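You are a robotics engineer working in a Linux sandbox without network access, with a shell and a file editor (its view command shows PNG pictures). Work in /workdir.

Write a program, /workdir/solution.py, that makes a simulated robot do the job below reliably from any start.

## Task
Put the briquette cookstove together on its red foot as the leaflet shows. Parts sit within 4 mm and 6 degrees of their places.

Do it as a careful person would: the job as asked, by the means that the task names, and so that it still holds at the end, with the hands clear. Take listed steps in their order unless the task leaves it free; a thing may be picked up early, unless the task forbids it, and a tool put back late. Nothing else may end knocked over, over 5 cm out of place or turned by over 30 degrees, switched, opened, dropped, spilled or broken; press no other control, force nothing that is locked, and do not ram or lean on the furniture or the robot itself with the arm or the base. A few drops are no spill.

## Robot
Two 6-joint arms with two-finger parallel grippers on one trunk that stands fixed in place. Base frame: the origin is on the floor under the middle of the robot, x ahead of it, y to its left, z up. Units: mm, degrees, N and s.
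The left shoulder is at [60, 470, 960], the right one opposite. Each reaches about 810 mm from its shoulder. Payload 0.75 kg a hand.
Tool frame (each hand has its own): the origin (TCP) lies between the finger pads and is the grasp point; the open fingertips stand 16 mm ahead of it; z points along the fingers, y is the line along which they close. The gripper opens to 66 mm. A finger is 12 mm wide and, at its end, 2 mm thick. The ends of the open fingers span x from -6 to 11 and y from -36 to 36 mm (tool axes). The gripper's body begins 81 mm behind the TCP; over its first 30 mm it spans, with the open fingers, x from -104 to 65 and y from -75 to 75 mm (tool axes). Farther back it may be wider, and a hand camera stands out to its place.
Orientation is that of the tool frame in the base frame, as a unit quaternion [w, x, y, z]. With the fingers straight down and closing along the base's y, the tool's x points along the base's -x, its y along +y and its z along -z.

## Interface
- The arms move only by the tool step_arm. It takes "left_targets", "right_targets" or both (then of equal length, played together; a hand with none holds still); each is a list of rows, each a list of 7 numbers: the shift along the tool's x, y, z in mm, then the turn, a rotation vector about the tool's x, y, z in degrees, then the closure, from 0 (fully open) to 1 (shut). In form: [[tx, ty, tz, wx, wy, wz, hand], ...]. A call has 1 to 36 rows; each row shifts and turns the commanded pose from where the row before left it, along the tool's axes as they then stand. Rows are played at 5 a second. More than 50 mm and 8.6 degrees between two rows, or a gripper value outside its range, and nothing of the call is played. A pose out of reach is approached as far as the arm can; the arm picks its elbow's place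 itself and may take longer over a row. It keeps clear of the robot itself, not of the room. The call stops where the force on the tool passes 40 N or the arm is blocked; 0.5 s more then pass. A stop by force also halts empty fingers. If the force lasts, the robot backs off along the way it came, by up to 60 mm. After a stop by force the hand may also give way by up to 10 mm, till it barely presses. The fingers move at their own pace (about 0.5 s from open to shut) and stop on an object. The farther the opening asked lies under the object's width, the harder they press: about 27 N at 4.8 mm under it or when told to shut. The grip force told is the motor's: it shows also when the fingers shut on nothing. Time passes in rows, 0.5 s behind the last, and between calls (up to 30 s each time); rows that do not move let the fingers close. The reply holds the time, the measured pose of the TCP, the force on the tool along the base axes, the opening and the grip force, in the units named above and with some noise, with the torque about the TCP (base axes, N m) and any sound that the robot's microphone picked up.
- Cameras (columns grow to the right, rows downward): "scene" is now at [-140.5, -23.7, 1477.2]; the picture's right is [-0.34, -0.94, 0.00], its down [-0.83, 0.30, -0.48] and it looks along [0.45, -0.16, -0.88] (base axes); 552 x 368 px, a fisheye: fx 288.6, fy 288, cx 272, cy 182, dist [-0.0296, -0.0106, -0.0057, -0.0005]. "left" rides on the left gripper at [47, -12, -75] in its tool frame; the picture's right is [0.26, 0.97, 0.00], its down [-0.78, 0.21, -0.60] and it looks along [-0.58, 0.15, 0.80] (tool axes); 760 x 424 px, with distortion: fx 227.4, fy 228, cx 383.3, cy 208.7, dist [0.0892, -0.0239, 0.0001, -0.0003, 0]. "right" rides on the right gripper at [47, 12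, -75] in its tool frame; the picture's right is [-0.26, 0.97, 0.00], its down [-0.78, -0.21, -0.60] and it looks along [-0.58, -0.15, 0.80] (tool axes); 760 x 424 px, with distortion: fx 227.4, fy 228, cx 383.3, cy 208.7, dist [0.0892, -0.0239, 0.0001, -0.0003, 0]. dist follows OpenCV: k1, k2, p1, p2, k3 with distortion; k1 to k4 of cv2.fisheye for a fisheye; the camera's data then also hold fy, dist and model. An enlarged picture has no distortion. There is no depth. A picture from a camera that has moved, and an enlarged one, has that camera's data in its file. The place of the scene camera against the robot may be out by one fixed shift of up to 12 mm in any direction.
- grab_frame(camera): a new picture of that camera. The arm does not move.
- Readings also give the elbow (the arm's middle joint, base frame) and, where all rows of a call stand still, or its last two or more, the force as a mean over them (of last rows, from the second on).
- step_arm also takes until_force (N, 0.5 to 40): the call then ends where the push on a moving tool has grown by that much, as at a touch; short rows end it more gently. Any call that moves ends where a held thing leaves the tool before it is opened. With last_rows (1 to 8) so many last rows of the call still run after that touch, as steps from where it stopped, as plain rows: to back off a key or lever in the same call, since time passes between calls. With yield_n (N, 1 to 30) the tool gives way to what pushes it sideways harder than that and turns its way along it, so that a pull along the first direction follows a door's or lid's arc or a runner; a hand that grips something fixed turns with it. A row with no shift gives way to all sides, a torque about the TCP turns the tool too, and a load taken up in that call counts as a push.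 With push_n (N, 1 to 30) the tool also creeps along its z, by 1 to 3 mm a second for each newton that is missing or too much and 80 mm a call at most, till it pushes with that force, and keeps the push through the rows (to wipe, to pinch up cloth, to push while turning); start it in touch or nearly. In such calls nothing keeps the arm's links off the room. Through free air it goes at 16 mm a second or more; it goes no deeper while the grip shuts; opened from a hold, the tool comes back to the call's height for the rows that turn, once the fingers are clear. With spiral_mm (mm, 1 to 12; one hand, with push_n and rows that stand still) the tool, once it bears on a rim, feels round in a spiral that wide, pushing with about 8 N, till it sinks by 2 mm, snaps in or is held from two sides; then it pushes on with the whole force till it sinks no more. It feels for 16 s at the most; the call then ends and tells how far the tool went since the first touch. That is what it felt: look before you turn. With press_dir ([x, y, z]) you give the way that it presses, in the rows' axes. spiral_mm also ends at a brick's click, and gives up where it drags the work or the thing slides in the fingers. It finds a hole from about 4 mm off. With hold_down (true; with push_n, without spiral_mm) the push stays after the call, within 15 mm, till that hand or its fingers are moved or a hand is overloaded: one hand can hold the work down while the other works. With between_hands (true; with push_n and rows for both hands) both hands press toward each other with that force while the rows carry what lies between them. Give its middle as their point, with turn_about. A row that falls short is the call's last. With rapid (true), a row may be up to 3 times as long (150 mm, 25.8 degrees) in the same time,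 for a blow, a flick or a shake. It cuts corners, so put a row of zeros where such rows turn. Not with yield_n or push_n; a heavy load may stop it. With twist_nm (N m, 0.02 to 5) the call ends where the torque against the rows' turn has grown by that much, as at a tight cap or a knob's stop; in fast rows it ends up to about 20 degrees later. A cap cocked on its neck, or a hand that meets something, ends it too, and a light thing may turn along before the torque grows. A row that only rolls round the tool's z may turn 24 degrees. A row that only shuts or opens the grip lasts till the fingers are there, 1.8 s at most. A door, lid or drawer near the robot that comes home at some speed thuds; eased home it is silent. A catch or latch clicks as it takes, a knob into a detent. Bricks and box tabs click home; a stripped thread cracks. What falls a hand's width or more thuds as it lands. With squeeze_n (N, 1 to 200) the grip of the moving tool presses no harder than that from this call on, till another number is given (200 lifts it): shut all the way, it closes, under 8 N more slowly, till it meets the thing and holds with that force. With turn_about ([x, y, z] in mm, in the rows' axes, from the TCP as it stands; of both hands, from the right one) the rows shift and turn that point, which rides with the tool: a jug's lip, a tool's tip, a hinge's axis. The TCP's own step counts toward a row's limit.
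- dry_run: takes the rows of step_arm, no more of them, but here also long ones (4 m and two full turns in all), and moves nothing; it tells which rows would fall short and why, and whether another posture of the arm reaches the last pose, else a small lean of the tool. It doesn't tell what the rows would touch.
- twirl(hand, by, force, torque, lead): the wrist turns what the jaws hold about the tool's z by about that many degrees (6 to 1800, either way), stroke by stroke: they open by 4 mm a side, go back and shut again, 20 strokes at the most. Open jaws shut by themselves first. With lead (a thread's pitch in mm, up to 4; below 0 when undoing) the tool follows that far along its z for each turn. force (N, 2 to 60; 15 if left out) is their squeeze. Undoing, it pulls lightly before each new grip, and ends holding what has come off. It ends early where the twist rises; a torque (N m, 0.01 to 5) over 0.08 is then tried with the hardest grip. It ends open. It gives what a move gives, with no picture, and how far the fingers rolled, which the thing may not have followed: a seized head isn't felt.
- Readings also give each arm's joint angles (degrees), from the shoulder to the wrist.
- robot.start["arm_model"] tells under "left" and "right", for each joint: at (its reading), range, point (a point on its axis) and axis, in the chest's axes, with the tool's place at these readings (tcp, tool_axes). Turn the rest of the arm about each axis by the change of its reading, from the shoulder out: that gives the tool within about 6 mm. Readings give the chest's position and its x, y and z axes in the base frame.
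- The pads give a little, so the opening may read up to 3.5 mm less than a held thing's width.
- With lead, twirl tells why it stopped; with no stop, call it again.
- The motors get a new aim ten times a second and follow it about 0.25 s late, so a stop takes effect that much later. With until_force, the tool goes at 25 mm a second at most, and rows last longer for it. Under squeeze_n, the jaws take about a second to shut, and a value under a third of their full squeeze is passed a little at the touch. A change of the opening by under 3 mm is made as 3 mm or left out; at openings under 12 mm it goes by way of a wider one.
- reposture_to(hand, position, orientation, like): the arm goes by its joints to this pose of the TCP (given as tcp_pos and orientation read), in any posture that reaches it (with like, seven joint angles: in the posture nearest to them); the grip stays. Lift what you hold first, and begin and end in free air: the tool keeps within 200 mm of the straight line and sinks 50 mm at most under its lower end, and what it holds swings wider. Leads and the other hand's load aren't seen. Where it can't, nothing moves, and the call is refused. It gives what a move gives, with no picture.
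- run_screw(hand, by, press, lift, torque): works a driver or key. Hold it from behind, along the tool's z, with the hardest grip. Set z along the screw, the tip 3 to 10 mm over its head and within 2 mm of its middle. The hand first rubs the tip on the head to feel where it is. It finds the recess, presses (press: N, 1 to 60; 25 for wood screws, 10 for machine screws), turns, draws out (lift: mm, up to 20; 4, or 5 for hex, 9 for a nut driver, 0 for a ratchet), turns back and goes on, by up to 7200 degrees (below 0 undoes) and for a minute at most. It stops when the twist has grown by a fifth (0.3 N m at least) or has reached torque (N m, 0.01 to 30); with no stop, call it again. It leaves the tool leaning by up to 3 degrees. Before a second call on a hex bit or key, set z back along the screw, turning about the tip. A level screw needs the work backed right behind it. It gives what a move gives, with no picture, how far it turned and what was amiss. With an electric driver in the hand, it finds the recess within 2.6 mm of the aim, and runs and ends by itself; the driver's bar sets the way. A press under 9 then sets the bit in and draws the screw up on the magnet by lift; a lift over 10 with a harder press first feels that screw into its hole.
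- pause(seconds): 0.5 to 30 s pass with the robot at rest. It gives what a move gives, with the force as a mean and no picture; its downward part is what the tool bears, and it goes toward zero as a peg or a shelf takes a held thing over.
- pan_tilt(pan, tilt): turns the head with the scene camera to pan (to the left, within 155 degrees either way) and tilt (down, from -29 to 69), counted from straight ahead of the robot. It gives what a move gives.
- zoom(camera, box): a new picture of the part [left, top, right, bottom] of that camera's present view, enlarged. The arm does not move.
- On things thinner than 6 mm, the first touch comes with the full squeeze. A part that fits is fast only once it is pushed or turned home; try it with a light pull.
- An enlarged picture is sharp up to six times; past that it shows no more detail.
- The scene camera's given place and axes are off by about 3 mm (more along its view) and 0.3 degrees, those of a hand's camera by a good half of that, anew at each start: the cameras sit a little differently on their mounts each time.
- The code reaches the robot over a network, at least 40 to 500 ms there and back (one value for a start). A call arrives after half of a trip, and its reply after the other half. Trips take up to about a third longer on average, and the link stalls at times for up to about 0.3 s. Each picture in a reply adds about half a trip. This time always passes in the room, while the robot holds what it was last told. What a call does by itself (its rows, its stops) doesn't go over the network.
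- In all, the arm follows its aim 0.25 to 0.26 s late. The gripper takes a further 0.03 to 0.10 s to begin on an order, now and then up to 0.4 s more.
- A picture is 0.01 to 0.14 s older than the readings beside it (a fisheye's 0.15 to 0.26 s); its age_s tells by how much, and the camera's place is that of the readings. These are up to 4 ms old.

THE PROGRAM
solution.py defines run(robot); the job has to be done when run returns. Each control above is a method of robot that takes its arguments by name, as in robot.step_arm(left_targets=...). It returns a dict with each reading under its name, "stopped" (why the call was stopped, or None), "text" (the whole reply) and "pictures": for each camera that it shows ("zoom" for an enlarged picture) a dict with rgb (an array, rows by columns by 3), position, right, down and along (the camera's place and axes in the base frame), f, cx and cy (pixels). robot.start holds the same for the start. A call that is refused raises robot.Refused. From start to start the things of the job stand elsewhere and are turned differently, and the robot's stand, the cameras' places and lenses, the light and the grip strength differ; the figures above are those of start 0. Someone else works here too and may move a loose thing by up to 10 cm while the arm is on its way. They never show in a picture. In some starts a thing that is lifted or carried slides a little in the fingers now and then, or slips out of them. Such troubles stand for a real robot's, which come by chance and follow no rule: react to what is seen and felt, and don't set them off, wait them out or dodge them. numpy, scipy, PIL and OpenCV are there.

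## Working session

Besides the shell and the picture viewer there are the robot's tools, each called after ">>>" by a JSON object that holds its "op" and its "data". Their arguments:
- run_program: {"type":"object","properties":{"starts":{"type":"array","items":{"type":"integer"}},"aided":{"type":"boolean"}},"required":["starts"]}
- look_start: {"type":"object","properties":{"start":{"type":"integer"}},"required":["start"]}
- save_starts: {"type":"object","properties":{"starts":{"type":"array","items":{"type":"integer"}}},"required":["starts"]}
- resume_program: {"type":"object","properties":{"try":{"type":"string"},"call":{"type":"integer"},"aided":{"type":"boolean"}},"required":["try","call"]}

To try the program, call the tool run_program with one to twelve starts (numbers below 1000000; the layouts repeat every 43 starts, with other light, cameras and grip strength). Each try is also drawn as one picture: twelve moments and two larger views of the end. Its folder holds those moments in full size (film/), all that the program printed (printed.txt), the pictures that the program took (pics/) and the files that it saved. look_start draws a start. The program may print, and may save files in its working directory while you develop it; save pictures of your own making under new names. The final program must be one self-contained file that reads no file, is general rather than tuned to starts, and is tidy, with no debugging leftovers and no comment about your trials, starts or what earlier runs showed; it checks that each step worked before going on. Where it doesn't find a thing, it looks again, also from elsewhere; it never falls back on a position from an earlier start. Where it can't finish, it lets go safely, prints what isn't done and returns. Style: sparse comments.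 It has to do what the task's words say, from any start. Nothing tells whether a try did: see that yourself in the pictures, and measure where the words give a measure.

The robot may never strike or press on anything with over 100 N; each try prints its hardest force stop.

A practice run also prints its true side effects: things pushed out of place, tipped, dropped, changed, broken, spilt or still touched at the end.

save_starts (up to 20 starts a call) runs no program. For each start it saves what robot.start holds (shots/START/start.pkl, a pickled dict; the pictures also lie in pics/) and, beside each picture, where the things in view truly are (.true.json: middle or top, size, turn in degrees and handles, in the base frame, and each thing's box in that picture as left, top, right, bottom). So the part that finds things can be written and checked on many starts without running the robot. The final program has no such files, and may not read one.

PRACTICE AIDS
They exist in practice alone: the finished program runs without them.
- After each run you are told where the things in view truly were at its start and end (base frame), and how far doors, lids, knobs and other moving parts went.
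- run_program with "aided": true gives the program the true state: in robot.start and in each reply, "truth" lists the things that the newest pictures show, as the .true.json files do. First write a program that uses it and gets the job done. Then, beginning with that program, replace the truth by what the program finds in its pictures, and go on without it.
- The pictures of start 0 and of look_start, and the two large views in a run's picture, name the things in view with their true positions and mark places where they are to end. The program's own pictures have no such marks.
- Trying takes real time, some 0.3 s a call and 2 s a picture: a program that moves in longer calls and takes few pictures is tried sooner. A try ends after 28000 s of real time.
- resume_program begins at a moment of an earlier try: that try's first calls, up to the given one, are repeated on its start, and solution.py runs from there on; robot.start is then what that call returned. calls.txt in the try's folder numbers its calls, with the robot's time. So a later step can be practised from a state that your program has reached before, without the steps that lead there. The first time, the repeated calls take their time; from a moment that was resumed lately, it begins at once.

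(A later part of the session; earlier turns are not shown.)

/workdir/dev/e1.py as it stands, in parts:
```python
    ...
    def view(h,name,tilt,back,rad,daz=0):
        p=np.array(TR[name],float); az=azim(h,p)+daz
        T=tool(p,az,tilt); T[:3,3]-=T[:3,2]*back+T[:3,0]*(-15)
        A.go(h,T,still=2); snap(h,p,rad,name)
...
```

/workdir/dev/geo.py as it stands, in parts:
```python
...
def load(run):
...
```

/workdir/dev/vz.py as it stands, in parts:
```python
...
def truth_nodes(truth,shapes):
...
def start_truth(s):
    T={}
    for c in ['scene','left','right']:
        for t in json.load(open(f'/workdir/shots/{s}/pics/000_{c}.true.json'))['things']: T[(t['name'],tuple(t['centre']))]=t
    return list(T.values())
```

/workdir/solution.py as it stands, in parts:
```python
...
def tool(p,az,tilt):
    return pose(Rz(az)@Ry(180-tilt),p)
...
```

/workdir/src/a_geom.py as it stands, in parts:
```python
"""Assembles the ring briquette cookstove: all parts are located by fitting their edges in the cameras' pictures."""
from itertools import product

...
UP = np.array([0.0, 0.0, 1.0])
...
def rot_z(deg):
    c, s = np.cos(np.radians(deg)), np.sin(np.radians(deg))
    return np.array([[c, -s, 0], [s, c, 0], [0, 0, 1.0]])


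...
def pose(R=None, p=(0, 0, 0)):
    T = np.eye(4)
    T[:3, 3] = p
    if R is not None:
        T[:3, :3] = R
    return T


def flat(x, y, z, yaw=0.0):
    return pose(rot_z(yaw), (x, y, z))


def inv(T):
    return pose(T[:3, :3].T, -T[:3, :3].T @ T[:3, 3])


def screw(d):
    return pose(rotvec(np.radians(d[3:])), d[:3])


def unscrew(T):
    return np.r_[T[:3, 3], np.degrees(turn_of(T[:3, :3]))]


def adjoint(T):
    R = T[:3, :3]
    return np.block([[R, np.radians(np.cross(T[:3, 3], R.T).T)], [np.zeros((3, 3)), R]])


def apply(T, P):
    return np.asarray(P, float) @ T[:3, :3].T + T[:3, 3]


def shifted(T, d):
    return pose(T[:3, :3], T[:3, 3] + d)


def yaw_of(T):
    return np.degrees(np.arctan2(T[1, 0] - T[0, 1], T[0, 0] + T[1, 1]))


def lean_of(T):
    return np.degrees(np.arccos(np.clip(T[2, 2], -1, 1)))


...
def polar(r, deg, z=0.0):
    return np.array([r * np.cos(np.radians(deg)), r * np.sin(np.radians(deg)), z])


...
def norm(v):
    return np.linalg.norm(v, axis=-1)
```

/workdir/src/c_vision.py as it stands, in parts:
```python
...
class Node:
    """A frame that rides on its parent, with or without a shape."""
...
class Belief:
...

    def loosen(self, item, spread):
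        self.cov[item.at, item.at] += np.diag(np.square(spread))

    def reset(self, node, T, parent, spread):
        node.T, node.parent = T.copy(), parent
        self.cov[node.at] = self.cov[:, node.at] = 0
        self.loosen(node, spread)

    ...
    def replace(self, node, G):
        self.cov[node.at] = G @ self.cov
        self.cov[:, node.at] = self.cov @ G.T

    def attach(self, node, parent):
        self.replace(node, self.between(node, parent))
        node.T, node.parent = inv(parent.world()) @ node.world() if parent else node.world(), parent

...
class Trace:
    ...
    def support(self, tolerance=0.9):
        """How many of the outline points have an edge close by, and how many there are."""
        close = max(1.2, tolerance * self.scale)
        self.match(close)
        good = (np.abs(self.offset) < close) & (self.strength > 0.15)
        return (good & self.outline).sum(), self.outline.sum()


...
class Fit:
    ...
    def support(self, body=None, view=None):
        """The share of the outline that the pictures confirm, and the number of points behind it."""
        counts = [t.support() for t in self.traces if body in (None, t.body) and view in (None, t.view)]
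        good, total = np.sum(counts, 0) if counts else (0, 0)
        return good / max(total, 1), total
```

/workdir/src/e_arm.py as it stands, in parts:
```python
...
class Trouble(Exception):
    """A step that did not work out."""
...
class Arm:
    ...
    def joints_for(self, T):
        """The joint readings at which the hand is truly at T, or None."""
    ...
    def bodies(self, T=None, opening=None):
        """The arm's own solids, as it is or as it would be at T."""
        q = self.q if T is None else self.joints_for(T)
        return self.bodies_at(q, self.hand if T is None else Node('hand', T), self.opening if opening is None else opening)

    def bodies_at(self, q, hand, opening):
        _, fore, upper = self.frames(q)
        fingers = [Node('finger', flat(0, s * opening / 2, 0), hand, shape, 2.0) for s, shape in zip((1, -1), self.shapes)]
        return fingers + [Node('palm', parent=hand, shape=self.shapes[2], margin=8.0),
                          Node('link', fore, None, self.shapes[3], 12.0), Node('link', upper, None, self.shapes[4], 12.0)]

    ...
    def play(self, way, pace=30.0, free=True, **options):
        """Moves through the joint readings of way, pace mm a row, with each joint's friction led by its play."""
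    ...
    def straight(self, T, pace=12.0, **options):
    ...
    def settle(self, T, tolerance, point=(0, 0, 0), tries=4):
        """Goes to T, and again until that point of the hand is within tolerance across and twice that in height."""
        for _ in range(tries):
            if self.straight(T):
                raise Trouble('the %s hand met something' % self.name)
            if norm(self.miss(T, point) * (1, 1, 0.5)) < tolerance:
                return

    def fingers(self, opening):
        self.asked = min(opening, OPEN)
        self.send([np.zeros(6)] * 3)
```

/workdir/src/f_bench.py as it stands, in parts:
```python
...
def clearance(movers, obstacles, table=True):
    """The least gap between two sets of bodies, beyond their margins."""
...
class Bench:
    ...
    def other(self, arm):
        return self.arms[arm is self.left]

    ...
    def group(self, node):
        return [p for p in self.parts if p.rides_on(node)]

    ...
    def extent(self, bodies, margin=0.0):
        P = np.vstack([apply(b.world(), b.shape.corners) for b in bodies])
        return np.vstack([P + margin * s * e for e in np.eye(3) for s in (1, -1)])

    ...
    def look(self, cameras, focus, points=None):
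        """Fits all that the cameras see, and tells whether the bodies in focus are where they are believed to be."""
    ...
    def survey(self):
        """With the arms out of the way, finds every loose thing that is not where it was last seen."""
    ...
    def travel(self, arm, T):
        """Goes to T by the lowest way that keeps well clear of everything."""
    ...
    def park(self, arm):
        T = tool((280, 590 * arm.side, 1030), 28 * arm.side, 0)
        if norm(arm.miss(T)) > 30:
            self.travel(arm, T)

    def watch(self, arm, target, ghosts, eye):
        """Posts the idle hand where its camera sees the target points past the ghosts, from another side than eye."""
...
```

```bash
cd /workdir && python - <<'E'
s=open('/workdir/src/c_vision.py').read()
s=s.replace('''    def loosen(self, item, spread):
        self.cov[item.at, item.at] += np.diag(np.square(spread))
''','''    def loosen(self, item, spread, frame=None):
        root = np.diag(spread) if frame is None else adjoint(inv(item.world()) @ frame) * spread
        self.cov[item.at, item.at] += root @ root.T
''')
open('/workdir/src/c_vision.py','w').write(s)
E
cat > src/g_job.py <<'E'


# ---------------------------------------------------------------- handling the parts

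# A grip: how far off the part's axis, the width gripped, the opening to come with, the heights that the pads span,
# the headings worth trying, and how much less it is liked than the part's best.
Grip = namedtuple('Grip', 'radius width opening top low headings dislike')
GRIPS = dict(
    cup=[Grip(0, 58, 66, 22, 7, [0], 0), Grip(27.6, 2.8, 22, 22, 7, [0], 2)],
    pillar=[Grip(0, 12, 32, 51, 30, [0], 0)],
    grate=[Grip(42.2, 8.3, 26, 17, 7.5, range(0, 120, 15), 0)],
    liner=[Grip(33, 8, 24, 72, 52, [0], 0)],
    jacket=[Grip(48.5, 3, 20, 100, 77, [0], 0)],
    ring=[Grip(0, 44, 62, 31, 18, range(0, 120, 15), 0), Grip(20, 4, 18, 31, 17, range(0, 120, 15), 3)],
    rest=[Grip(0, 6, 24, 39.7, 24, [0], 0), Grip(0, 42, 58, 39.7, 28, [90], 1.5)])
# Of each part: how far above its seat it meets the rim, how far above it is carried in, and the turn that leaves it the same.
Kind = namedtuple('Kind', 'entry carry period')
KINDS = dict(cup=Kind(2.6, 35, 15), pillar=Kind(17, 40, 15), grate=Kind(12.5, 35, 120), liner=Kind(13, 35, 15),
             jacket=Kind(13, 88, 15), ring=Kind(8.5, 30, 120), rest=Kind(13, 35, 180))


def grip_pose(grip, heading, side, tilt):
    T = tool(polar(grip.radius, heading + 90 * side, (grip.top + grip.low) / 2), heading, tilt)
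    ahead = ((grip.top - grip.low) / 2 - 5 * np.sin(np.radians(tilt))) / np.cos(np.radians(tilt))
    return T @ pose(p=(-1.7, 0, ahead - 16))


def upright(T):
    return flat(*T[:3, 3], yaw_of(T))


class Fitter(Bench):
    def choose_grip(self, arm, part, seat, carry):
        """The grip, the hand's pose on the part, and the part's turn on its seat that suit both ends best."""
        others = [p for p in self.parts if p is not part] + [self.leaflet]
        turns = [flat(0, 0, 0, a) for a in range(0, 360, KINDS[part.name].period)]
        ends = (part.world(), 55), (seat, carry)
        options = []
        for grip in GRIPS[part.name]:
            for heading, side, tilt in product(grip.headings, (1, -1) if grip.radius else (1,), range(0, 46, 9)):
                G = grip_pose(grip, heading, side, tilt)
                ranks = [sorted((max(arm.strain(shifted(W @ S @ G, UP * z)) for z in (0, lift)), i) for i, S in enumerate(turns))
                         for W, lift in ends]
                own = grip.dislike + (tilt / (20 if grip.radius else 35)) ** 2
                options.append((own + ranks[0][0][0] + ranks[1][0][0], own, grip, G, ranks))
        best = (np.inf,)
        for least, cost, grip, G, ranks in sorted(options, key=lambda o: o[0]):
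            if least >= best[0]:
                break
            hand = arm.bodies_at(arm.q, Node('hand', G), grip.opening)[:3]
            if clearance(hand, [Node(part.name, shape=part.shape)], False) < 0:
                continue
            chosen = []
            for (W, _), rank in zip(ends, ranks):
                end = (np.inf, None)
                for strain, i in rank:
                    if strain >= end[0]:
                        break
                    poses = [shifted(W @ turns[i] @ G, UP * z) for z in (0, 14, 28)]
                    gap = min(clearance(arm.bodies(T, grip.opening), others, False) for T in poses)
                    if gap > 0 and strain + max(8 - gap, 0) / 3 < end[0]:
                        end = (strain + max(8 - gap, 0) / 3, turns[i])
                cost += end[0]
                chosen.append(end[1])
            if cost < best[0]:
                best = (cost, grip, chosen[0] @ G, chosen[1] @ inv(chosen[0]))
        if best[0] == np.inf:
            raise Trouble('no grip on the %s serves' % part.name)
        return best[1:]

    def approach(self, arm, part, G, grip):
        """Brings the open fingers round the part, looking at it on the way."""
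        focus = self.group(part.parent) if part.parent in self.things.values() and part.parent.name in RACKS else [part]
        over = part.shape.height - grip.low + 12
        arm.asked = OPEN
        self.travel(arm, shifted(part.world() @ G, UP * (over + 20)))
        if not self.look([arm.camera], [part], self.extent(focus, 25)):
            raise Trouble('the %s is not where it was' % part.name)
        arm.asked = grip.opening
        arm.settle(shifted(part.world() @ G, UP * (over - 4)), 1.5)
        if not self.look([arm.camera], [part], self.extent(focus, 15)):
            raise Trouble('the %s is not where it was' % part.name)
        arm.settle(part.world() @ G, 1.2)

    def pick(self, arm, part, G, grip):
        self.approach(arm, part, G, grip)
        arm.fingers(0)
        if not -4.5 < arm.opening - grip.width < 4:
            raise Trouble('the fingers did not close on the %s' % part.name)
        self.belief.attach(part, arm.hand)
        now = inv(part.T)
        slid = unscrew(inv(G) @ now) * (1, 0, 1, 0, 1, 0)
        self.belief.reset(part, inv(G @ screw(slid)), arm.hand, (0,) * 6)
        self.belief.loosen(part, (1.5, 1, 1.5, 2.5, 2.5, 2), arm.hand.T)
        arm.straight(shifted(arm.hand.T, UP * 40))
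        if not self.look([arm.camera], [part]):
            raise Trouble('the %s is not in the hand' % part.name)

    def place(self, arm, part, grip, support, offset):
        kind, helper = KINDS[part.name], self.other(arm)

        def aim(height):
            return shifted(upright(support.world() @ offset), UP * height) @ inv(part.T)

        def error():
            return unscrew(inv(upright(support.world() @ offset)) @ part.world())

        seat = support.world() @ offset
        ghosts = arm.bodies(aim(kind.entry + 6)) + arm.bodies(aim(kind.carry))
        low = part.shape.points[part.shape.points[:, 2] < 30]
        target = apply(shifted(seat, UP * kind.entry), low)
        camera = self.watch(helper, target, ghosts, apply(aim(kind.entry), arm.mount[:3, 3]))
        cameras = [arm.camera, camera]
        self.travel(arm, aim(kind.carry))
        for height, tolerance in ((kind.carry, 3), (kind.entry + 9, 1.2), (kind.entry + 3.5, 0.8)):
            for _ in range(3):
                self.belief.loosen(part, (0.3, 0.1, 0.3, 0.4, 0.4, 0.3), arm.hand.T)
                if not self.look(cameras, [part], np.vstack([self.extent([part], 12), apply(seat, low * 1.3) - UP * 10])):
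                    raise Trouble('the %s is not seen in the hand' % part.name)
                note('align', height, error())
                if abs(error()[2] - height) < 2.5 and norm(error()[:2]) < tolerance:
                    break
                arm.settle(aim(height), tolerance, part.T[:3, 3])
        arm.straight(aim(-2), 3.0, free=False)
        note('down', error(), arm.force)
        if error()[2] > 1.5:
            start = aim(error()[2] - 4)
            way = [arm.joints_for(shifted(start, polar(0.4 + a / 400, a))) for a in range(0, 1080, 60)]
            arm.play(way, free=False)
            note('wiggled', error(), arm.force)
            arm.straight(aim(-2), 3.0, free=False)
            note('down', error(), arm.force)
        self.belief.loosen(part, (1, 0.3, 1, 2, 2, 1), arm.hand.T)
        self.look(cameras, [part])
        note('seen down', error(), arm.force)
        arm.heading[:] = 0
        arm.play([arm.q], free=False)
        arm.fingers(grip.opening)
        self.belief.attach(part, support)
        self.belief.loosen(part, (1, 1, 1.5, 2, 2, 1.5))
        arm.straight(shifted(arm.hand.T, UP * (part.shape.height - grip.low + 15)))
        self.look(cameras, [part])
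        note('released', error())

    def fit_part(self, arm, part, support, offset):
        grip, G, turn = self.choose_grip(arm, part, upright(support.world() @ offset), KINDS[part.name].carry)
        note('grip', part.name, grip, 'tilt', 180 - lean_of(G))
        self.pick(arm, part, G, grip)
        note('held', unscrew(part.T @ G), arm.opening)
        self.place(arm, part, grip, support, offset @ turn)


def run(robot):
    job = Fitter(robot)
    note(job.survey())
    things, left, right = job.things, job.left, job.right
    foot, cup = things['foot'], things['cup']
    job.fit_part(min(job.arms, key=lambda a: norm(a.shoulder - cup.T[:3, 3])), cup, foot, flat(0, 0, 15))
    for pillar, a in zip(job.racked['block'], THIRDS):
        job.fit_part(left, pillar, foot, pose(p=polar(SOCKET_RADIUS, a, 15)))
    job.fit_part(left, things['grate'], foot, flat(0, 0, 66))
    job.fit_part(left, things['liner'], things['grate'], flat(0, 0, 5))
    job.fit_part(right, things['jacket'], things['grate'], flat(0, 0, 5))
    job.fit_part(right, things['ring'], things['jacket'], flat(0, 0, 91.5, yaw_of(foot.T) - yaw_of(things['jacket'].world())))
    for rest, a in zip(job.racked['holder'], THIRDS):
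        job.fit_part(right, rest, things['ring'], pose(rot_z(a), polar(SLOT_RADIUS, a, 13.1)))
    for arm in job.arms:
        job.park(arm)
E
sed -i 's/^from itertools import product$/from collections import namedtuple\nfrom itertools import product/' src/a_geom.py
cat > dev/hook.py <<'E'


# ---- development hooks
import time, pickle, traceback
from PIL import Image
np.set_printoptions(suppress=True, linewidth=200, precision=1)
LOG = dict(n=0, calls=0, clock=0, t0=time.time())
def note(*a):
    with open('log.txt', 'a') as f:
        print('%3d %4.0f' % (LOG['calls'], LOG['clock']), *[round(float(x), 2) if isinstance(x, (float, np.floating)) else x for x in a], file=f)
def _draw(view, traces):
    im = np.ascontiguousarray((255 * (view.pic['rgb'] / 255.) ** .7).astype(np.uint8))
    for t in traces:
        if t.view is not view: continue
        t.support()
        for p, o, s, ol in zip(t.uv, t.offset, t.strength, t.outline):
            good = abs(o) < max(1.2, .9 * t.scale) and s > .15
            c = ((0, 255, 0) if ol else (0, 200, 255)) if good else ((255, 0, 0) if ol else (255, 0, 255))
            cv2.circle(im, tuple(np.round(p * 16).astype(int)), 14, c, -1, cv2.LINE_AA, 4)
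    return im[::-1, ::-1] if view.size[0] == 760 else im
_fit = Bench.fit
def _logged_fit(self, views, focus, *a, **k):
    before = [[inv(v.camera.world()) @ b.world() for v in views] for b in focus]
    doubt = [round(float(self.doubt(focus[0], v.camera)), 1) for v in views]
    t0 = time.process_time()
    f = _fit(self, views, focus, *a, **k)
    LOG['n'] += 1
    ims = [_draw(v, f.traces) for v in views]; H = max(i.shape[0] for i in ims)
    Image.fromarray(np.hstack([np.pad(i, ((0, H - i.shape[0]), (0, 0), (0, 0))) for i in ims])).save('look%03d.jpg' % LOG['n'], quality=88)
    txt = ''
    for b, T0 in zip(focus[:1], before):
        for v, T in zip(views, T0):
            s, n = f.support(b, v); d = unscrew(inv(T) @ inv(v.camera.world()) @ b.world())
            txt += ' | %s %.2f/%d all %.2f d %.1f %.1f' % (v.camera.name[0], s, n, f.support(None, v)[0], norm(d[:3]), norm(d[3:]))
    note('   look%03d' % LOG['n'], focus[0].name, doubt, txt, 'cpu %.1f' % (time.process_time() - t0))
    return f
Bench.fit = _logged_fit
class _Robot:
    def __init__(s, r): s._r = r; s.start = r.start; s.Refused = r.Refused
    def __getattr__(s, k):
        def call(**kw):
            out = getattr(s._r, k)(**kw); LOG['calls'] += 1; LOG['clock'] = out.get('clock', LOG['clock'])
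            if out.get('stopped'): note('STOPPED', out['stopped'])
            extra = [l for l in out.get('text', '').split('\n') if l.split(':')[0] not in out and k == 'step_arm']
            if extra and extra != LOG.get('extra'): note('TEXT', extra)
            if k == 'step_arm': LOG['extra'] = extra
            return out
        return call
_init = Bench.__init__
def _keep(self, robot):
    LOG['job'] = self; _init(self, robot)
Bench.__init__ = _keep
_run = run
def run(robot):
    try:
        _run(_Robot(robot))
    except Exception:
        note(traceback.format_exc()); print('EXC', traceback.format_exc().strip().split('\n')[-1])
    job = LOG['job']
    for a in job.arms: note(a.name, a.error, unscrew(inv(a.mount) @ a.camera.T), a.lag)
    for p in job.parts: note(p.name, unscrew(p.world()))
    note('real', time.time() - LOG['t0'], 'cpu', time.process_time())
E
cat > mk.sh <<'E'
#!/bin/bash
cd /workdir; cat src/[a-y]_*.py > solution.py
[ "$1" = final ] || cat dev/hook.py $@ >> solution.py
python -c "import ast;ast.parse(open('/workdir/solution.py').read())"
E
chmod +x mk.sh; ./mk.sh
cat > dev/dry.py <<'E'
exec(open('/workdir/dev/vz.py').read())
def note(*a): print(*a)
class R: pass
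def world(s):
    r=R(); r.start=pickle.load(open(f'/workdir/shots/{s}/start.pkl','rb')); job=Fitter(r)
    B=truth_nodes(start_truth(s),job.shapes); job.parts=list(B.values()); job.things={k:v for k,v in B.items() if k in LOOSE}
    return job,B
if __name__=='__main__':
    t0=time.time(); job,B=world(1); print(time.time()-t0,{k:len(v.points) for k,v in job.shapes.items()},[len(s.points) for s in job.left.shapes])
    F=B['foot'].T
    for arm,n,off in [('right','cup',flat(0,0,15))]+[('left','pillar%d'%k,pose(p=polar(60,120*k,15))) for k in(-1,0,1)]+[('left','grate',flat(0,0,66)),('left','liner',flat(0,0,71)),('right','jacket',flat(0,0,71)),('right','ring',flat(0,0,162))]+[('right','rest%d'%k,pose(rot_z(120*k),polar(40,120*k,175))) for k in(-1,0,1)]:
        t0=time.time(); a=getattr(job,arm); grip,G,turn=job.choose_grip(a,B[n],F@off,KINDS[B[n].name].carry)
        print(n,grip.width,round(180-lean_of(G)),a.joints_for(B[n].world()@G).round(),a.joints_for(F@off@turn@G).round(),round(time.time()-t0,1))
        B[n].parent=None; B[n].T=F@off@turn
E
OMP_NUM_THREADS=1 python dev/dry.py
```

```text
0.044899702072143555 {'foot': 859, 'grate': 484, 'ring': 736, 'rest': 220, 'block': 584, 'holder': 540, 'cup': 772, 'pillar': 168, 'liner': 1093, 'jacket': 780} [529, 529, 391, 146, 145]
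cup 58 36 [36. 65. 45. -5. 34.  9.] [ 62.  52.  70. -44.  53.  95.] 0.2
pillar-1 12 18 [-33.  26. 112. -27.  37.  84.] [-59.  56.  50.   3.  56.  -8.] 0.1
pillar0 12 27 [ -49.   22.  122.   46.   37. -111.] [-49.  55.  54.  -2.  43.   4.] 0.1
pillar1 12 0 [-30.  20. 120.   0.  40.   6.] [-52.  52.  57.   0.  71.   0.] 0.1
grate 8.3 9 [-27.  46.  78.  -3.  48.  18.] [-52.  51.  54.   7.  69. -48.] 0.1
liner 8 18 [ -4.  32.  95. -16.  38.  44.] [-50.  46.  55.  -1.  61.   2.] 0.1
jacket 3 9 [29. 41. 72.  1. 58. -3.] [ 52.  38.  63.   7.  73. -48.] 0.3
ring 44 18 [  8.  43.  83. -21.  47.  74.] [50. 35. 63.  1. 64. -3.] 0.2
rest-1 6 9 [ 31.  12. 136. -15.  27.  61.] [50. 33. 63.  0. 76. -3.] 0.0
rest0 6 36 [ 53.  18. 138. -76.  35. 138.] [ 58.  41.  54. -34.  71.  72.] 0.0
rest1 6 36 [ 56.  23. 128. -67.  38. 130.] [ 43.  43.  51.  35.  75. -76.] 0.0
```

>>> {"op": "run_program", "data": {"starts": [1,10]}}

```text
start 1: the program ran to its end; ended at 374 s after 268 calls; force stops 0; side effects: none; picture: runs/010_start1/film.png
truly, at the start (base frame, mm): stove foot middle [428.0, -20.0, 756.0], turned -97.0 degrees; ash cup middle [632.0, -67.0, 751.0], turned -164.0 degrees; pillar middle [362.0, 294.0, 778.0], turned -81.0 degrees; pillar middle [370.0, 246.0, 778.0], turned -81.0 degrees; pillar middle [378.0, 199.0, 778.0], turned -81.0 degrees; grate middle [513.0, 180.0, 749.0], turned -133.0 degrees; clay liner middle [538.0, 374.0, 776.0], turned 83.0 degrees; stove jacket middle [563.0, -244.0, 790.0], turned 17.0 degrees; top ring middle [585.0, -451.0, 755.0], turned -82.0 degrees; pot rest middle [356.0, -245.0, 770.0], turned -107.0 degrees; pot rest middle [342.0, -290.0, 770.0], turned -107.0 degrees; pot rest middle [328.0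, -336.0, 770.0], turned -107.0 degrees; pillar block middle [370.0, 246.0, 753.0], turned -81.0 degrees; slotted holder middle [342.0, -290.0, 751.0], turned -107.0 degrees
truly, at the end (base frame, mm): stove foot middle [428.0, -21.0, 756.0], turned -97.0 degrees; ash cup middle [428.0, -19.0, 765.0], turned -93.0 degrees; pillar middle [488.0, -28.0, 786.0], turned -41.0 degrees; pillar middle [392.0, -69.0, 786.0], turned -42.0 degrees; grate middle [438.0, -22.0, 815.0], turned -97.0 degrees; clay liner middle [538.0, 374.0, 776.0], turned 83.0 degrees; stove jacket middle [563.0, -244.0, 790.0], turned 17.0 degrees; top ring middle [585.0, -451.0, 755.0], turned -82.0 degrees; pot rest middle [328.0, -336.0, 770.0], turned -107.0 degrees; slotted holder middle [342.0, -290.0, 751.0], turned -107.0 degrees; pillar block middle [368.0, 247.0, 753.0], turned -81.0 degrees
EXC <run_path>.Trouble: the liner is not where it was

start 10: the program ran to its end; ended at 331 s after 262 calls; force stops 0; side effects: none; picture: runs/010_start10/film.png
truly, at the start (base frame, mm): stove foot middle [439.0, -50.0, 756.0], turned -8.0 degrees; ash cup middle [631.0, -72.0, 751.0], turned -24.0 degrees; pillar middle [370.0, 319.0, 778.0], turned -82.0 degrees; pillar middle [377.0, 272.0, 778.0], turned -82.0 degrees; pillar middle [383.0, 224.0, 778.0], turned -82.0 degrees; grate middle [561.0, 174.0, 749.0], turned 45.0 degrees; clay liner middle [627.0, 339.0, 776.0], turned 84.0 degrees; stove jacket middle [527.0, -228.0, 790.0], turned 111.0 degrees; top ring middle [531.0, -411.0, 755.0], turned 94.0 degrees; pot rest middle [400.0, -226.0, 770.0], turned -97.0 degrees; pot rest middle [393.0, -274.0, 770.0], turned -97.0 degrees; pot rest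 middle [387.0, -321.0, 770.0], turned -97.0 degrees; pillar block middle [377.0, 272.0, 753.0], turned -82.0 degrees; slotted holder middle [393.0, -274.0, 751.0], turned -97.0 degrees
truly, at the end (base frame, mm): stove foot middle [439.0, -50.0, 756.0], turned -8.0 degrees; ash cup middle [440.0, -50.0, 765.0], turned -47.0 degrees; pillar middle [486.0, -87.0, 786.0], turned -173.0 degrees; pillar middle [383.0, -73.0, 786.0], turned -55.0 degrees; grate middle [440.0, -41.0, 815.0], turned -8.0 degrees; clay liner middle [627.0, 339.0, 776.0], turned 84.0 degrees; stove jacket middle [527.0, -228.0, 790.0], turned 111.0 degrees; top ring middle [531.0, -411.0, 755.0], turned 94.0 degrees; pot rest middle [400.0, -226.0, 770.0], turned -97.0 degrees; pot rest middle [393.0, -274.0, 770.0], turned -97.0 degrees; pot rest middle [387.0, -321.0, 770.0], turned -97.0 degrees; slotted holder middle [393.0, -274.0, 751.0], turned -97.0 degrees; pillar block middle [377.0, 273.0, 753.0], turned -81.0 degrees; leaflet middle [870.0, -61.0, 873.0], turned -87.0 degrees
EXC <run_path>.Trouble: the liner is not where it was
```

```bash
cd /workdir && cut -c1-230 runs/010_start1/log.txt | sed 's/Grip(.*dislike=.*)//' | head -150
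```

```text
 17   12 []
 17   12 grip cup  tilt 45.0
 19   29    look001 cup [28.4]  | r 0.92/289 all 0.92 d 15.2 1.9 cpu 0.1
 22   33    look002 cup [2.0]  | r 0.98/314 all 0.98 d 0.9 0.6 cpu 0.0
 29   42    look003 cup [6.1]  | r 0.99/247 all 0.99 d 0.8 0.3 cpu 0.1
 29   42 held [-0.2 -0.   0.7 -0.   0.1  0.1] 56.9
 34   58    look004 cup [1.9, 29.3]  | r 0.98/211 all 0.95 d 0.1 0.3 | l 0.92/104 all 0.90 d 19.4 4.4 cpu 0.7
 34   58 align 35 [ 7.4 10.  45.5  1.4 -0.4  0.1]
 37   61    look005 cup [1.9, 2.4]  | r 0.99/223 all 0.96 d 0.1 0.3 | l 1.00/234 all 0.95 d 0.3 0.5 cpu 0.3
 37   61 align 35 [ 1.4  2.2 39.3  0.2 -0.3  0. ]
 40   63    look006 cup [1.9, 2.3]  | r 0.98/225 all 0.92 d 0.0 0.1 | l 0.99/236 all 0.91 d 0.1 0.2 cpu 0.3
 40   63 align 35 [ 0.3 -0.6 35.1 -0.5 -0.4  0.1]
 42   63    look007 cup [1.9, 2.1]  | r 0.99/225 all 0.95 d 0.1 0.1 | l 0.99/238 all 0.92 d 0.2 0.0 cpu 0.3
 42   63 align 11.6 [-0.3 -0.8 34.6 -0.7 -0.3  0.2]
 46   69    look008 cup [1.9, 2.6]  | r 0.94/248 all 0.92 d 0.3 0.5 | l 0.98/261 all 0.93 d 0.2 0.2 cpu 0.3
 46   69 align 11.6 [ 0.9  2.2 11.9 -0.4 -0.2  0.1]
 49   71    look009 cup [1.9, 2.2]  | r 0.92/249 all 0.90 d 0.1 0.2 | l 0.96/261 all 0.91 d 0.4 0.1 cpu 0.3
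 49   71 align 11.6 [ 1.3  2.3 12.  -0.1  0.1  0.3]
 52   74    look010 cup [1.9, 2.3]  | r 0.95/249 all 0.92 d 0.1 0.0 | l 0.97/261 all 0.93 d 0.5 0.1 cpu 0.3
 52   74 align 6.1 [ 0.3  2.2 11.3  0.5  0.  -0.1]
 58   80    look011 cup [1.9, 2.6]  | r 0.95/248 all 0.93 d 0.2 0.1 | l 1.00/256 all 0.96 d 0.4 0.2 cpu 0.3
 58   80 align 6.1 [-0.3  1.7  6.3  0.1  0.2  0.1]
 61   82    look012 cup [2.0, 2.3]  | r 0.95/248 all 0.93 d 0.1 0.1 | l 0.99/256 all 0.95 d 0.1 0.1 cpu 0.3
 61   82 align 6.1 [ 0.5  1.5  6.9  0.4  0.1 -0.2]
 63   87 down [ 1.2 -0.4  0.4 -0.4 -0.3  0.1] [-2.2 -2.3  3.4]
 65   87    look013 cup [4.0, 4.2]  | r 0.97/247 all 0.96 d 0.2 0.3 | l 0.96/212 all 0.93 d 0.1 0.3 cpu 0.5
 65   87 seen down [ 1.5  1.2  1.1 -0.2 -0.1  0.2] [-2.2 -2.3  3.4]
 70   94    look014 cup [4.6, 4.6]  | r 0.96/259 all 0.95 d 1.7 0.8 | l 0.98/255 all 0.96 d 1.7 0.6 cpu 0.6
 70   94 released [ 1.2  0.9 -1.   0.2  0.  -0. ]
 70   94 grip pillar  tilt 27.0
 72   99    look015 pillar [4.4]  | l 1.00/63 all 0.86 d 6.3 0.9 cpu 0.3
 74  101    look016 pillar [2.1]  | l 1.00/64 all 0.92 d 0.7 0.2 cpu 0.1
 78  108    look017 pillar [6.8]  | l 1.00/45 all 1.00 d 3.1 0.9 cpu 0.3
 78  108 held [-0.5 -0.7 -0.2  0.5 -0.7 -0.1] 10.8
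 82  120    look018 pillar [3.3, 6.1]  | l 1.00/49 all 1.00 d 1.1 1.1 | r 1.00/51 all 0.90 d 2.8 0.5 cpu 0.4
 82  120 align 40 [-2.1  1.5 37.9 -0.8  0.4  0.2]
 84  120    look019 pillar [2.3, 2.4]  | l 1.00/49 all 1.00 d 0.1 0.2 | r 1.00/51 all 0.90 d 0.3 0.2 cpu 0.2
 84  120 align 26 [-2.   1.1 37.3 -0.9  0.5  0.3]
 90  128    look020 pillar [2.2, 2.8]  | l 1.00/49 all 1.00 d 0.2 0.1 | r 1.00/51 all 0.96 d 0.6 0.1 cpu 0.2
 90  128 align 26 [-0.8  0.2 25.3 -0.1  0.3 -0.1]
 92  128    look021 pillar [2.2, 2.3]  | l 0.98/49 all 0.99 d 0.2 0.1 | r 1.00/51 all 0.97 d 0.4 0.1 cpu 0.2
 92  128 align 20.5 [-0.6  0.5 26.1 -0.1  0.3 -0.1]
 98  135    look022 pillar [2.1, 2.7]  | l 0.98/49 all 0.99 d 0.1 0.1 | r 1.00/51 all 0.97 d 0.6 0.1 cpu 0.2
 98  135 align 20.5 [-1.   2.1 21.   0.4  0.  -0.2]
104  141    look023 pillar [2.2, 2.6]  | l 0.98/49 all 0.99 d 0.1 0.1 | r 1.00/51 all 0.97 d 0.6 0.1 cpu 0.2
104  141 align 20.5 [-1.3  0.4 20.5  0.   0.1 -0.1]
109  150 down [ 1.9  3.4 10.4  0.9 -0.2 -0.3] [-1.7  3.4 10.4]
110  154 wiggled [ 1.3  1.2  6.4 -0.3 -0.1 -0.2] [-14.1  14.9   2. ]
111  156 down [ 1.2  1.3  1.3  0.2 -0.2 -0.1] [ 1.2 -1.4  5.3]
113  156    look024 pillar [4.8, 5.1]  | l 1.00/17 all 1.00 d 1.7 2.4 | r 1.00/15 all 0.95 d 2.0 2.3 cpu 0.4
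113  156 seen down [ 0.1 -0.5  0.3 -2.1  0.1 -0.5] [ 1.2 -1.4  5.3]
118  163    look025 pillar [5.1, 4.9]  | l 0.97/76 all 0.98 d 1.1 2.2 | r 1.00/72 all 0.98 d 1.4 2.1 cpu 0.3
118  163 released [ 0.1 -0.2 -0.2  0.1  0.1 -0.3]
118  163 grip pillar  tilt 0.0
120  168    look026 pillar [3.6]  | l 0.97/58 all 0.99 d 1.6 0.5 cpu 0.1
123  172    look027 pillar [2.0]  | l 1.00/59 all 1.00 d 0.3 0.3 cpu 0.1
127  178    look028 pillar [6.1]  | l 1.00/30 all 1.00 d 1.5 1.1 cpu 0.1
127  178 held [-0.6 -0.5 -1.7  1.1  0.3 -0. ] 10.7
131  187    look029 pillar [3.3, 4.8]  | l 0.97/30 all 0.93 d 0.3 0.9 | r 1.00/47 all 0.90 d 2.2 1.1 cpu 0.5
131  187 align 40 [-1.5 -1.  40.1 -0.2  1.3  0.2]
133  187    look030 pillar [2.1, 2.3]  | l 0.97/30 all 0.93 d 0.0 0.2 | r 1.00/47 all 0.90 d 0.1 0.2 cpu 0.3
133  187 align 26 [-1.3 -1.  39.7 -0.1  1.4  0.2]
138  193    look031 pillar [2.1, 2.7]  | l 1.00/30 all 0.94 d 0.4 0.2 | r 1.00/47 all 0.96 d 0.6 0.3 cpu 0.2
138  193 align 26 [-1.4 -0.4 25.7 -0.  -0.3 -0.3]
143  198    look032 pillar [2.0, 2.5]  | l 1.00/30 all 0.96 d 0.1 0.1 | r 1.00/47 all 0.96 d 0.4 0.1 cpu 0.2
143  198 align 26 [-1.8 -0.4 26.7  0.3  0.   0.1]
146  201    look033 pillar [2.0, 2.3]  | l 1.00/30 all 0.96 d 0.1 0.1 | r 1.00/46 all 0.96 d 0.1 0.1 cpu 0.3
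146  201 align 20.5 [-0.6 -0.8 27.7 -0.1 -0.2 -0.1]
152  207    look034 pillar [2.0, 2.5]  | l 1.00/30 all 0.94 d 0.0 0.1 | r 1.00/46 all 0.97 d 0.2 0.1 cpu 0.2
152  207 align 20.5 [-1.4 -0.  21.7  0.2 -0.1 -0. ]
155  209    look035 pillar [2.0, 2.3]  | l 1.00/30 all 0.96 d 0.1 0.1 | r 1.00/46 all 0.97 d 0.3 0.1 cpu 0.2
155  209 align 20.5 [-1.  -0.8 20.1  0.2 -0.2 -0.1]
160  218 down [-1.7  3.2  9.6  0.6  0.2 -0.1] [-2.  -0.2 13.1]
161  222 wiggled [ 0.5  1.2  5.4 -0.5 -0.1 -0.3] [-12.2  12.9   1.7]
162  224 down [ 0.3  1.4 -1.6  0.1  0.1 -0.1] [-0.8 -1.3  1.6]
164  224    look036 pillar [4.7, 5.1]  | l 1.00/5 all 0.96 d 1.6 1.3 | r 1.00/10 all 0.97 d 1.5 1.3 cpu 0.5
164  224 seen down [ 0.4 -0.2 -1.3 -0.6 -1.1 -0.2] [-0.8 -1.3  1.6]
169  231    look037 pillar [5.1, 5.0]  | l 0.97/71 all 0.97 d 2.1 0.7 | r 0.97/71 all 0.97 d 1.6 0.6 cpu 0.5
169  231 released [ 0.5 -0.2 -0.4 -0.1 -0.3 -0.1]
169  231 grip pillar  tilt 18.0
171  238    look038 pillar [2.9]  | l 0.89/62 all 0.89 d 0.5 0.2 cpu 0.3
173  240    look039 pillar [2.0]  | l 0.89/64 all 0.89 d 0.2 0.1 cpu 0.2
177  247    look040 pillar [6.2]  | l 1.00/48 all 0.91 d 2.1 0.7 cpu 0.3
177  247 held [ 0.5 -0.7 -1.2  0.2 -0.5 -0.1] 10.8
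181  256    look041 pillar [3.1, 4.7]  | l 1.00/48 all 0.99 d 0.5 1.4 | r 1.00/39 all 0.89 d 1.3 1.6 cpu 0.7
181  256 align 40 [-2.7  0.8 40.  -1.8  0.1  0.9]
183  256    look042 pillar [2.0, 2.2]  | l 1.00/48 all 0.98 d 0.1 0.2 | r 0.97/39 all 0.91 d 0.4 0.2 cpu 0.3
183  256 align 26 [-2.6  0.5 39.4 -2.1  0.2  0.9]
189  264    look043 pillar [2.0, 2.7]  | l 1.00/48 all 0.99 d 0.1 0.2 | r 1.00/46 all 0.93 d 0.6 0.2 cpu 0.3
189  264 align 26 [-0.2  0.8 28.2  0.2 -0.3 -0.4]
191  264    look044 pillar [2.0, 2.1]  | l 1.00/48 all 0.98 d 0.0 0.2 | r 1.00/46 all 0.94 d 0.1 0.2 cpu 0.3
191  264 align 20.5 [-0.1  1.2 28.7  0.4 -0.3 -0.4]
197  272    look045 pillar [2.0, 2.6]  | l 1.00/48 all 0.98 d 0.1 0.6 | r 1.00/49 all 0.94 d 0.5 0.6 cpu 0.3
197  272 align 20.5 [-2.4 -1.5 17.6  0.   0.5  0.1]
203  278    look046 pillar [2.0, 2.6]  | l 1.00/48 all 0.97 d 0.2 0.2 | r 1.00/48 all 0.94 d 0.3 0.2 cpu 0.3
203  278 align 20.5 [-0.3  1.5 24.   0.3 -0.3  0.2]
208  287 down [ 1.8  2.3  8.9  0.3 -0.2 -0.2] [-6.3 12.4  8.9]
209  291 wiggled [ 1.7  1.9  7.3  0.1 -0.1 -0. ] [-12.3  19.5   2.4]
210  293 down [ 1.8  3.3  6.   0.7 -0.3 -0. ] [ 1.4 -4.7 10.5]
212  293    look047 pillar [4.8, 5.1]  | l 1.00/28 all 0.96 d 3.4 4.0 | r 1.00/20 all 0.95 d 3.3 4.1 cpu 0.6
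212  293 seen down [-0.1 -0.1  5.8 -3.3  0.9 -0.1] [ 1.4 -4.7 10.5]
217  300    look048 pillar [5.0, 4.8]  | l 0.93/82 all 0.98 d 2.6 4.1 | r 0.89/61 all 0.96 d 2.7 4.1 cpu 0.6
217  300 released [ 0.2 -0.1  3.9  0.7 -0.4 -0.1]
217  300 grip grate  tilt 9.0
219  306    look049 grate [2.5]  | l 0.99/101 all 0.99 d 2.8 0.2 cpu 0.1
222  309    look050 grate [1.7]  | l 0.99/78 all 0.99 d 0.7 0.1 cpu 0.1
229  319    look051 grate [9.3]  | l 1.00/56 all 1.00 d 2.1 2.0 cpu 0.1
229  319 held [ 0.  -0.7  0.3 -0.2 -0.7  1.8] 8.5
233  327    look052 grate [2.1, 4.2]  | l 0.96/56 all 0.90 d 0.3 0.6 | r 0.95/81 all 0.90 d 1.7 0.6 cpu 0.6
233  327 align 35 [-1.1 -2.4 42.3 -1.2  0.6 -0.3]
236  330    look053 grate [1.7, 2.0]  | l 0.96/53 all 0.92 d 0.0 0.1 | r 0.97/88 all 0.89 d 0.1 0.0 cpu 0.3
236  330 align 35 [ 1.5 -1.7 34.7 -0.2 -0.4  0.2]
238  330    look054 grate [1.6, 1.7]  | l 0.94/53 all 0.92 d 0.0 0.0 | r 0.98/88 all 0.89 d 0.1 0.0 cpu 0.3
238  330 align 21.5 [ 1.5 -1.8 34.5 -0.2 -0.4  0.2]
243  336    look055 grate [1.6, 2.2]  | l 0.96/53 all 0.91 d 0.0 0.1 | r 0.99/95 all 0.95 d 0.3 0.1 cpu 0.3
243  336 align 21.5 [-0.2 -0.1 22.3  0.2 -0.2 -0. ]
245  336    look056 grate [1.6, 1.7]  | l 0.94/54 all 0.91 d 0.0 0.0 | r 0.99/95 all 0.94 d 0.1 0.0 cpu 0.3
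245  336 align 16.0 [-0.3 -0.2 22.2  0.2 -0.2 -0. ]
251  344    look057 grate [1.6, 2.2]  | l 0.94/51 all 0.87 d 0.1 0.1 | r 0.98/90 all 0.95 d 0.3 0.1 cpu 0.3
251  344 align 16.0 [ 0.7 -0.8 14.3  0.1  0.   0.1]
256  348    look058 grate [1.6, 2.0]  | l 0.92/50 all 0.91 d 0.1 0.1 | r 0.99/91 all 0.95 d 0.2 0.0 cpu 0.3
256  348 align 16.0 [ 0.3 -0.  17.   0.1 -0.  -0. ]
257  352 down [-1.4 -0.4  3.2 -0.1  0.6 -0.2] [0.4 0.2 0.6]
258  357 wiggled [-2.3 -0.9  3.1  0.   0.2 -0.2] [-11.7  14.1  -2.1]
259  359 down [-0.7 -0.2  1.1  0.   0.2 -0.2] [ 10.5 -14.4  -2.8]
261  359    look059 grate [6.6, 6.8]  | l 0.92/53 all 0.85 d 0.2 0.2 | r 0.94/100 all 0.95 d 0.1 0.2 cpu 0.6
261  359 seen down [-0.4  0.1  0.9 -0.1 -0.1 -0.4] [ 10.5 -14.4  -2.8]
266  366    look060 grate [6.6, 6.5]  | l 0.99/77 all 0.90 d 1.8 0.3 | r 0.93/99 all 0.95 d 1.8 0.3 cpu 0.6
266  366 released [ 0.2  0.2  0.8 -0.1 -0.1 -0.5]
266  366 grip liner  tilt 18.0
268  373    look061 liner [2.9]  | l 0.15/109 all 0.15 d 1.1 0.1 cpu 0.0
268  373 Traceback (most recent call last):
  File "solution.py", line 1289, in run
    _run(_Robot(robot))
    ~~~~^^^^^^^^^^^^^^^
  File "solution.py", line 1227, in run
    job.fit_part(left, things['liner'], things['grate'], flat(0, 0, 5))
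    ~~~~~~~~~~~~^^^^^^^^^^^^^^^^^^^^^^^^^^^^^^^^^^^^^^^^^^^^^^^^^^^^^^^
  File "solution.py", line 1213, in fit_part
    self.pick(arm, part, G, grip)
    ~~~~~~~~~^^^^^^^^^^^^^^^^^^^^
  File "solution.py", line 1151, in pick
    self.approach(arm, part, G, grip)
    ~~~~~~~~~~~~~^^^^^^^^^^^^^^^^^^^^
  File "solution.py", line 1143, in approach
    raise Trouble('the %s is not where it was' % part.name)
<run_path>.Trouble: the liner is not where it was

268  373 left [ 0.7 -0.6  0.3 -2.  -0.5 -1.5 -1.7 12.6  0.9] [ 1.4 -0.6 -0.9 -0.1 -0.1 -0.2] [-0.  -0.8 -0.   0.6  0.1 -0.6]
268  373 right [ 0.1  0.1 -0.1  0.  -0.1  2.   4.2  9.1  1. ] [ 0.4  0.   1.1 -0.2  0.   0. ] [ 0.   0.  -0.2 -0.6 -0.1  0.6]
```

```bash
cd /workdir && wc -l src/*; grep -v '   look\|align' runs/010_start10/log.txt | cut -c1-200 | sed 's/Grip(.*dislike=.*)//' | grep -v '^  '; cat > dev/ls.py <<'E'
import sys,numpy as np
from PIL import Image
run=sys.argv[1]; ims=[np.array(Image.open(f'/workdir/runs/{run}/look{int(n):03d}.jpg')) for n in sys.argv[2:]]
W=max(1520,max(i.shape[1] for i in ims)); rows=[]; cur=[]
for i in ims:
    if sum(c.shape[1] for c in cur)+i.shape[1]>W: rows.append(cur); cur=[]
    cur.append(i)
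rows.append(cur); out=[]
for r in rows:
    H=max(i.shape[0] for i in r); a=np.hstack([np.pad(i,((0,H-i.shape[0]),(0,0),(0,0))) for i in r]); out.append(np.pad(a,((0,0),(0,W-a.shape[1]),(0,0))))
Image.fromarray(np.vstack(out)).save('/workdir/pics/a.png')
E
python dev/ls.py 010_start1 61 51 23 48 58
```

```text
   96 src/a_geom.py
  193 src/b_shapes.py
  313 src/c_vision.py
   43 src/d_table.py
  177 src/e_arm.py
  243 src/f_bench.py
  168 src/g_job.py
 1233 total
 17   11 []
 17   11 grip cup  tilt 36.0
 28   38 held [ 0.4  0.  -0.2  0.2  0.6 -0.1] 56.9
 49   64 down [ 1.5  2.6  1.6  0.7 -0.4  0.1] [-0.3  1.5  4.6]
 50   69 wiggled [ 0.6  0.9 -1.   0.7 -0.1  0.1] [-5.9 -6.1  3.3]
 51   70 down [ 0.7  0.7 -0.9  0.6 -0.  -0.1] [-4.3 -8.2  3.8]
 53   70 seen down [-0.   0.1 -0.8 -0.2  0.5 -0.1] [-4.3 -8.2  3.8]
 58   76 released [ 1.1  1.1 -1.1  0.2 -0.2  0. ]
 58   76 grip pillar  tilt 9.0
 66   90 held [ 0.4  0.3 -0.7  0.3  0.2  0. ] 10.8
100  131 down [-0.4 -1.4  4.2 -0.2  0.2  0. ] [ 0.8 -1.6  8.3]
101  135 wiggled [-0.6 -0.5  0.8  0.4  0.1 -0.1] [-14.1  15.5   1.9]
102  137 down [-0.4 -0.7 -1.1  0.   0.2 -0.1] [ 10.  -12.5  -1.6]
104  137 seen down [ 0.1  0.5 -0.3  2.  -0.1 -0.1] [ 10.  -12.5  -1.6]
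109  143 released [-0.   0.3  0.2  0.2 -0.1 -0. ]
109  143 grip pillar  tilt 18.0
118  159 held [-1.5  0.1 -2.   0.   0.8 -0. ] 10.9
160  205 down [-0.3  1.   0.3  0.4  0.1  0.1] [-3.9  4.2  5.4]
162  205 seen down [ 0.3  1.   1.1  1.3  0.1 -0.1] [-3.9  4.2  5.4]
167  211 released [-0.   0.7  0.1  0.4  0.1  0.3]
167  211 grip pillar  tilt 36.0
175  229 held [-0.4  0.  -1.5  0.4  0.3 -0.2] 10.9
204  264 down [-0.7 -1.3  0.2 -0.1  0.3 -0.1] [-6.8  7.6  5.3]
206  264 seen down [-0.  -0.2  0.3  0.1 -0.2 -0. ] [-6.8  7.6  5.3]
211  270 released [ 0.2  0.   0.1  0.1 -0.4 -0.2]
211  270 grip grate  tilt 18.0
219  282 held [ 1.1 -0.1  0.9  0.5 -0.8 -1.7] 8.7
253  318 down [ 0.5 -0.1  1.1 -0.1 -0.2 -0.2] [ 0.1 -1.6  0.7]
255  318 seen down [ 1.6 -0.3  1.4  0.1 -0.3  0.1] [ 0.1 -1.6  0.7]
260  325 released [-0.2 -0.4  2.8 -1.2  2.1  0.3]
260  325 grip liner  tilt 18.0
262  331 Traceback (most recent call last):
<run_path>.Trouble: the liner is not where it was

262  331 left [-1.6 -0.3  1.1  3.1 -0.7  1.6 15.4  3.3  3.8] [ 2.2 -0.3  2.6  0.1  0.3  0.2] [ 0.  -0.5 -0.3 -0.   0.1  0. ]
262  331 right [ 0.4 -0.   0.  -1.5  0.4  0.2 10.8  1.3  0.3] [ 0.8 -0.4  0.2  0.  -0.  -0.1] [ 0.   0.  -0.5 -0.5  0.1  0.5]
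262  331 foot [448.7 -48.7 740.    0.   -0.   82.3]
262  331 grate [448.4 -48.8 808.8  -0.5   2.4 -37.4]
262  331 ring [ 540.5 -410.1  740.     0.    -0.    64.1]
262  331 block [386.9 277.2 740.    0.   -0.    8.6]
262  331 pillar [456.8  11.3 754.8   0.5  -0.2  37.3]
262  331 pillar [392.6 -71.1 755.    0.2   0.3  37.7]
262  331 pillar [496.5 -85.7 754.8   0.1  -0.3 -82.9]
262  331 holder [ 402.6 -272.9  740.    -0.     0.    -7.5]
262  331 rest [ 396.2 -320.5  750.     0.1   -0.    -7.5]
262  331 rest [ 402.5 -272.9  750.    -0.1    0.4   -7.2]
262  331 rest [ 408.9 -225.3  750.    -0.3    0.2   -7.3]
262  331 liner [639.4 343.8 740.   -0.    0.   -0. ]
262  331 jacket [ 536.7 -227.2  740.     0.    -0.     0. ]
262  331 cup [449.7 -47.8 754.1  -0.    0.  -22.7]
262  331 real 361.43 cpu 32.58
```

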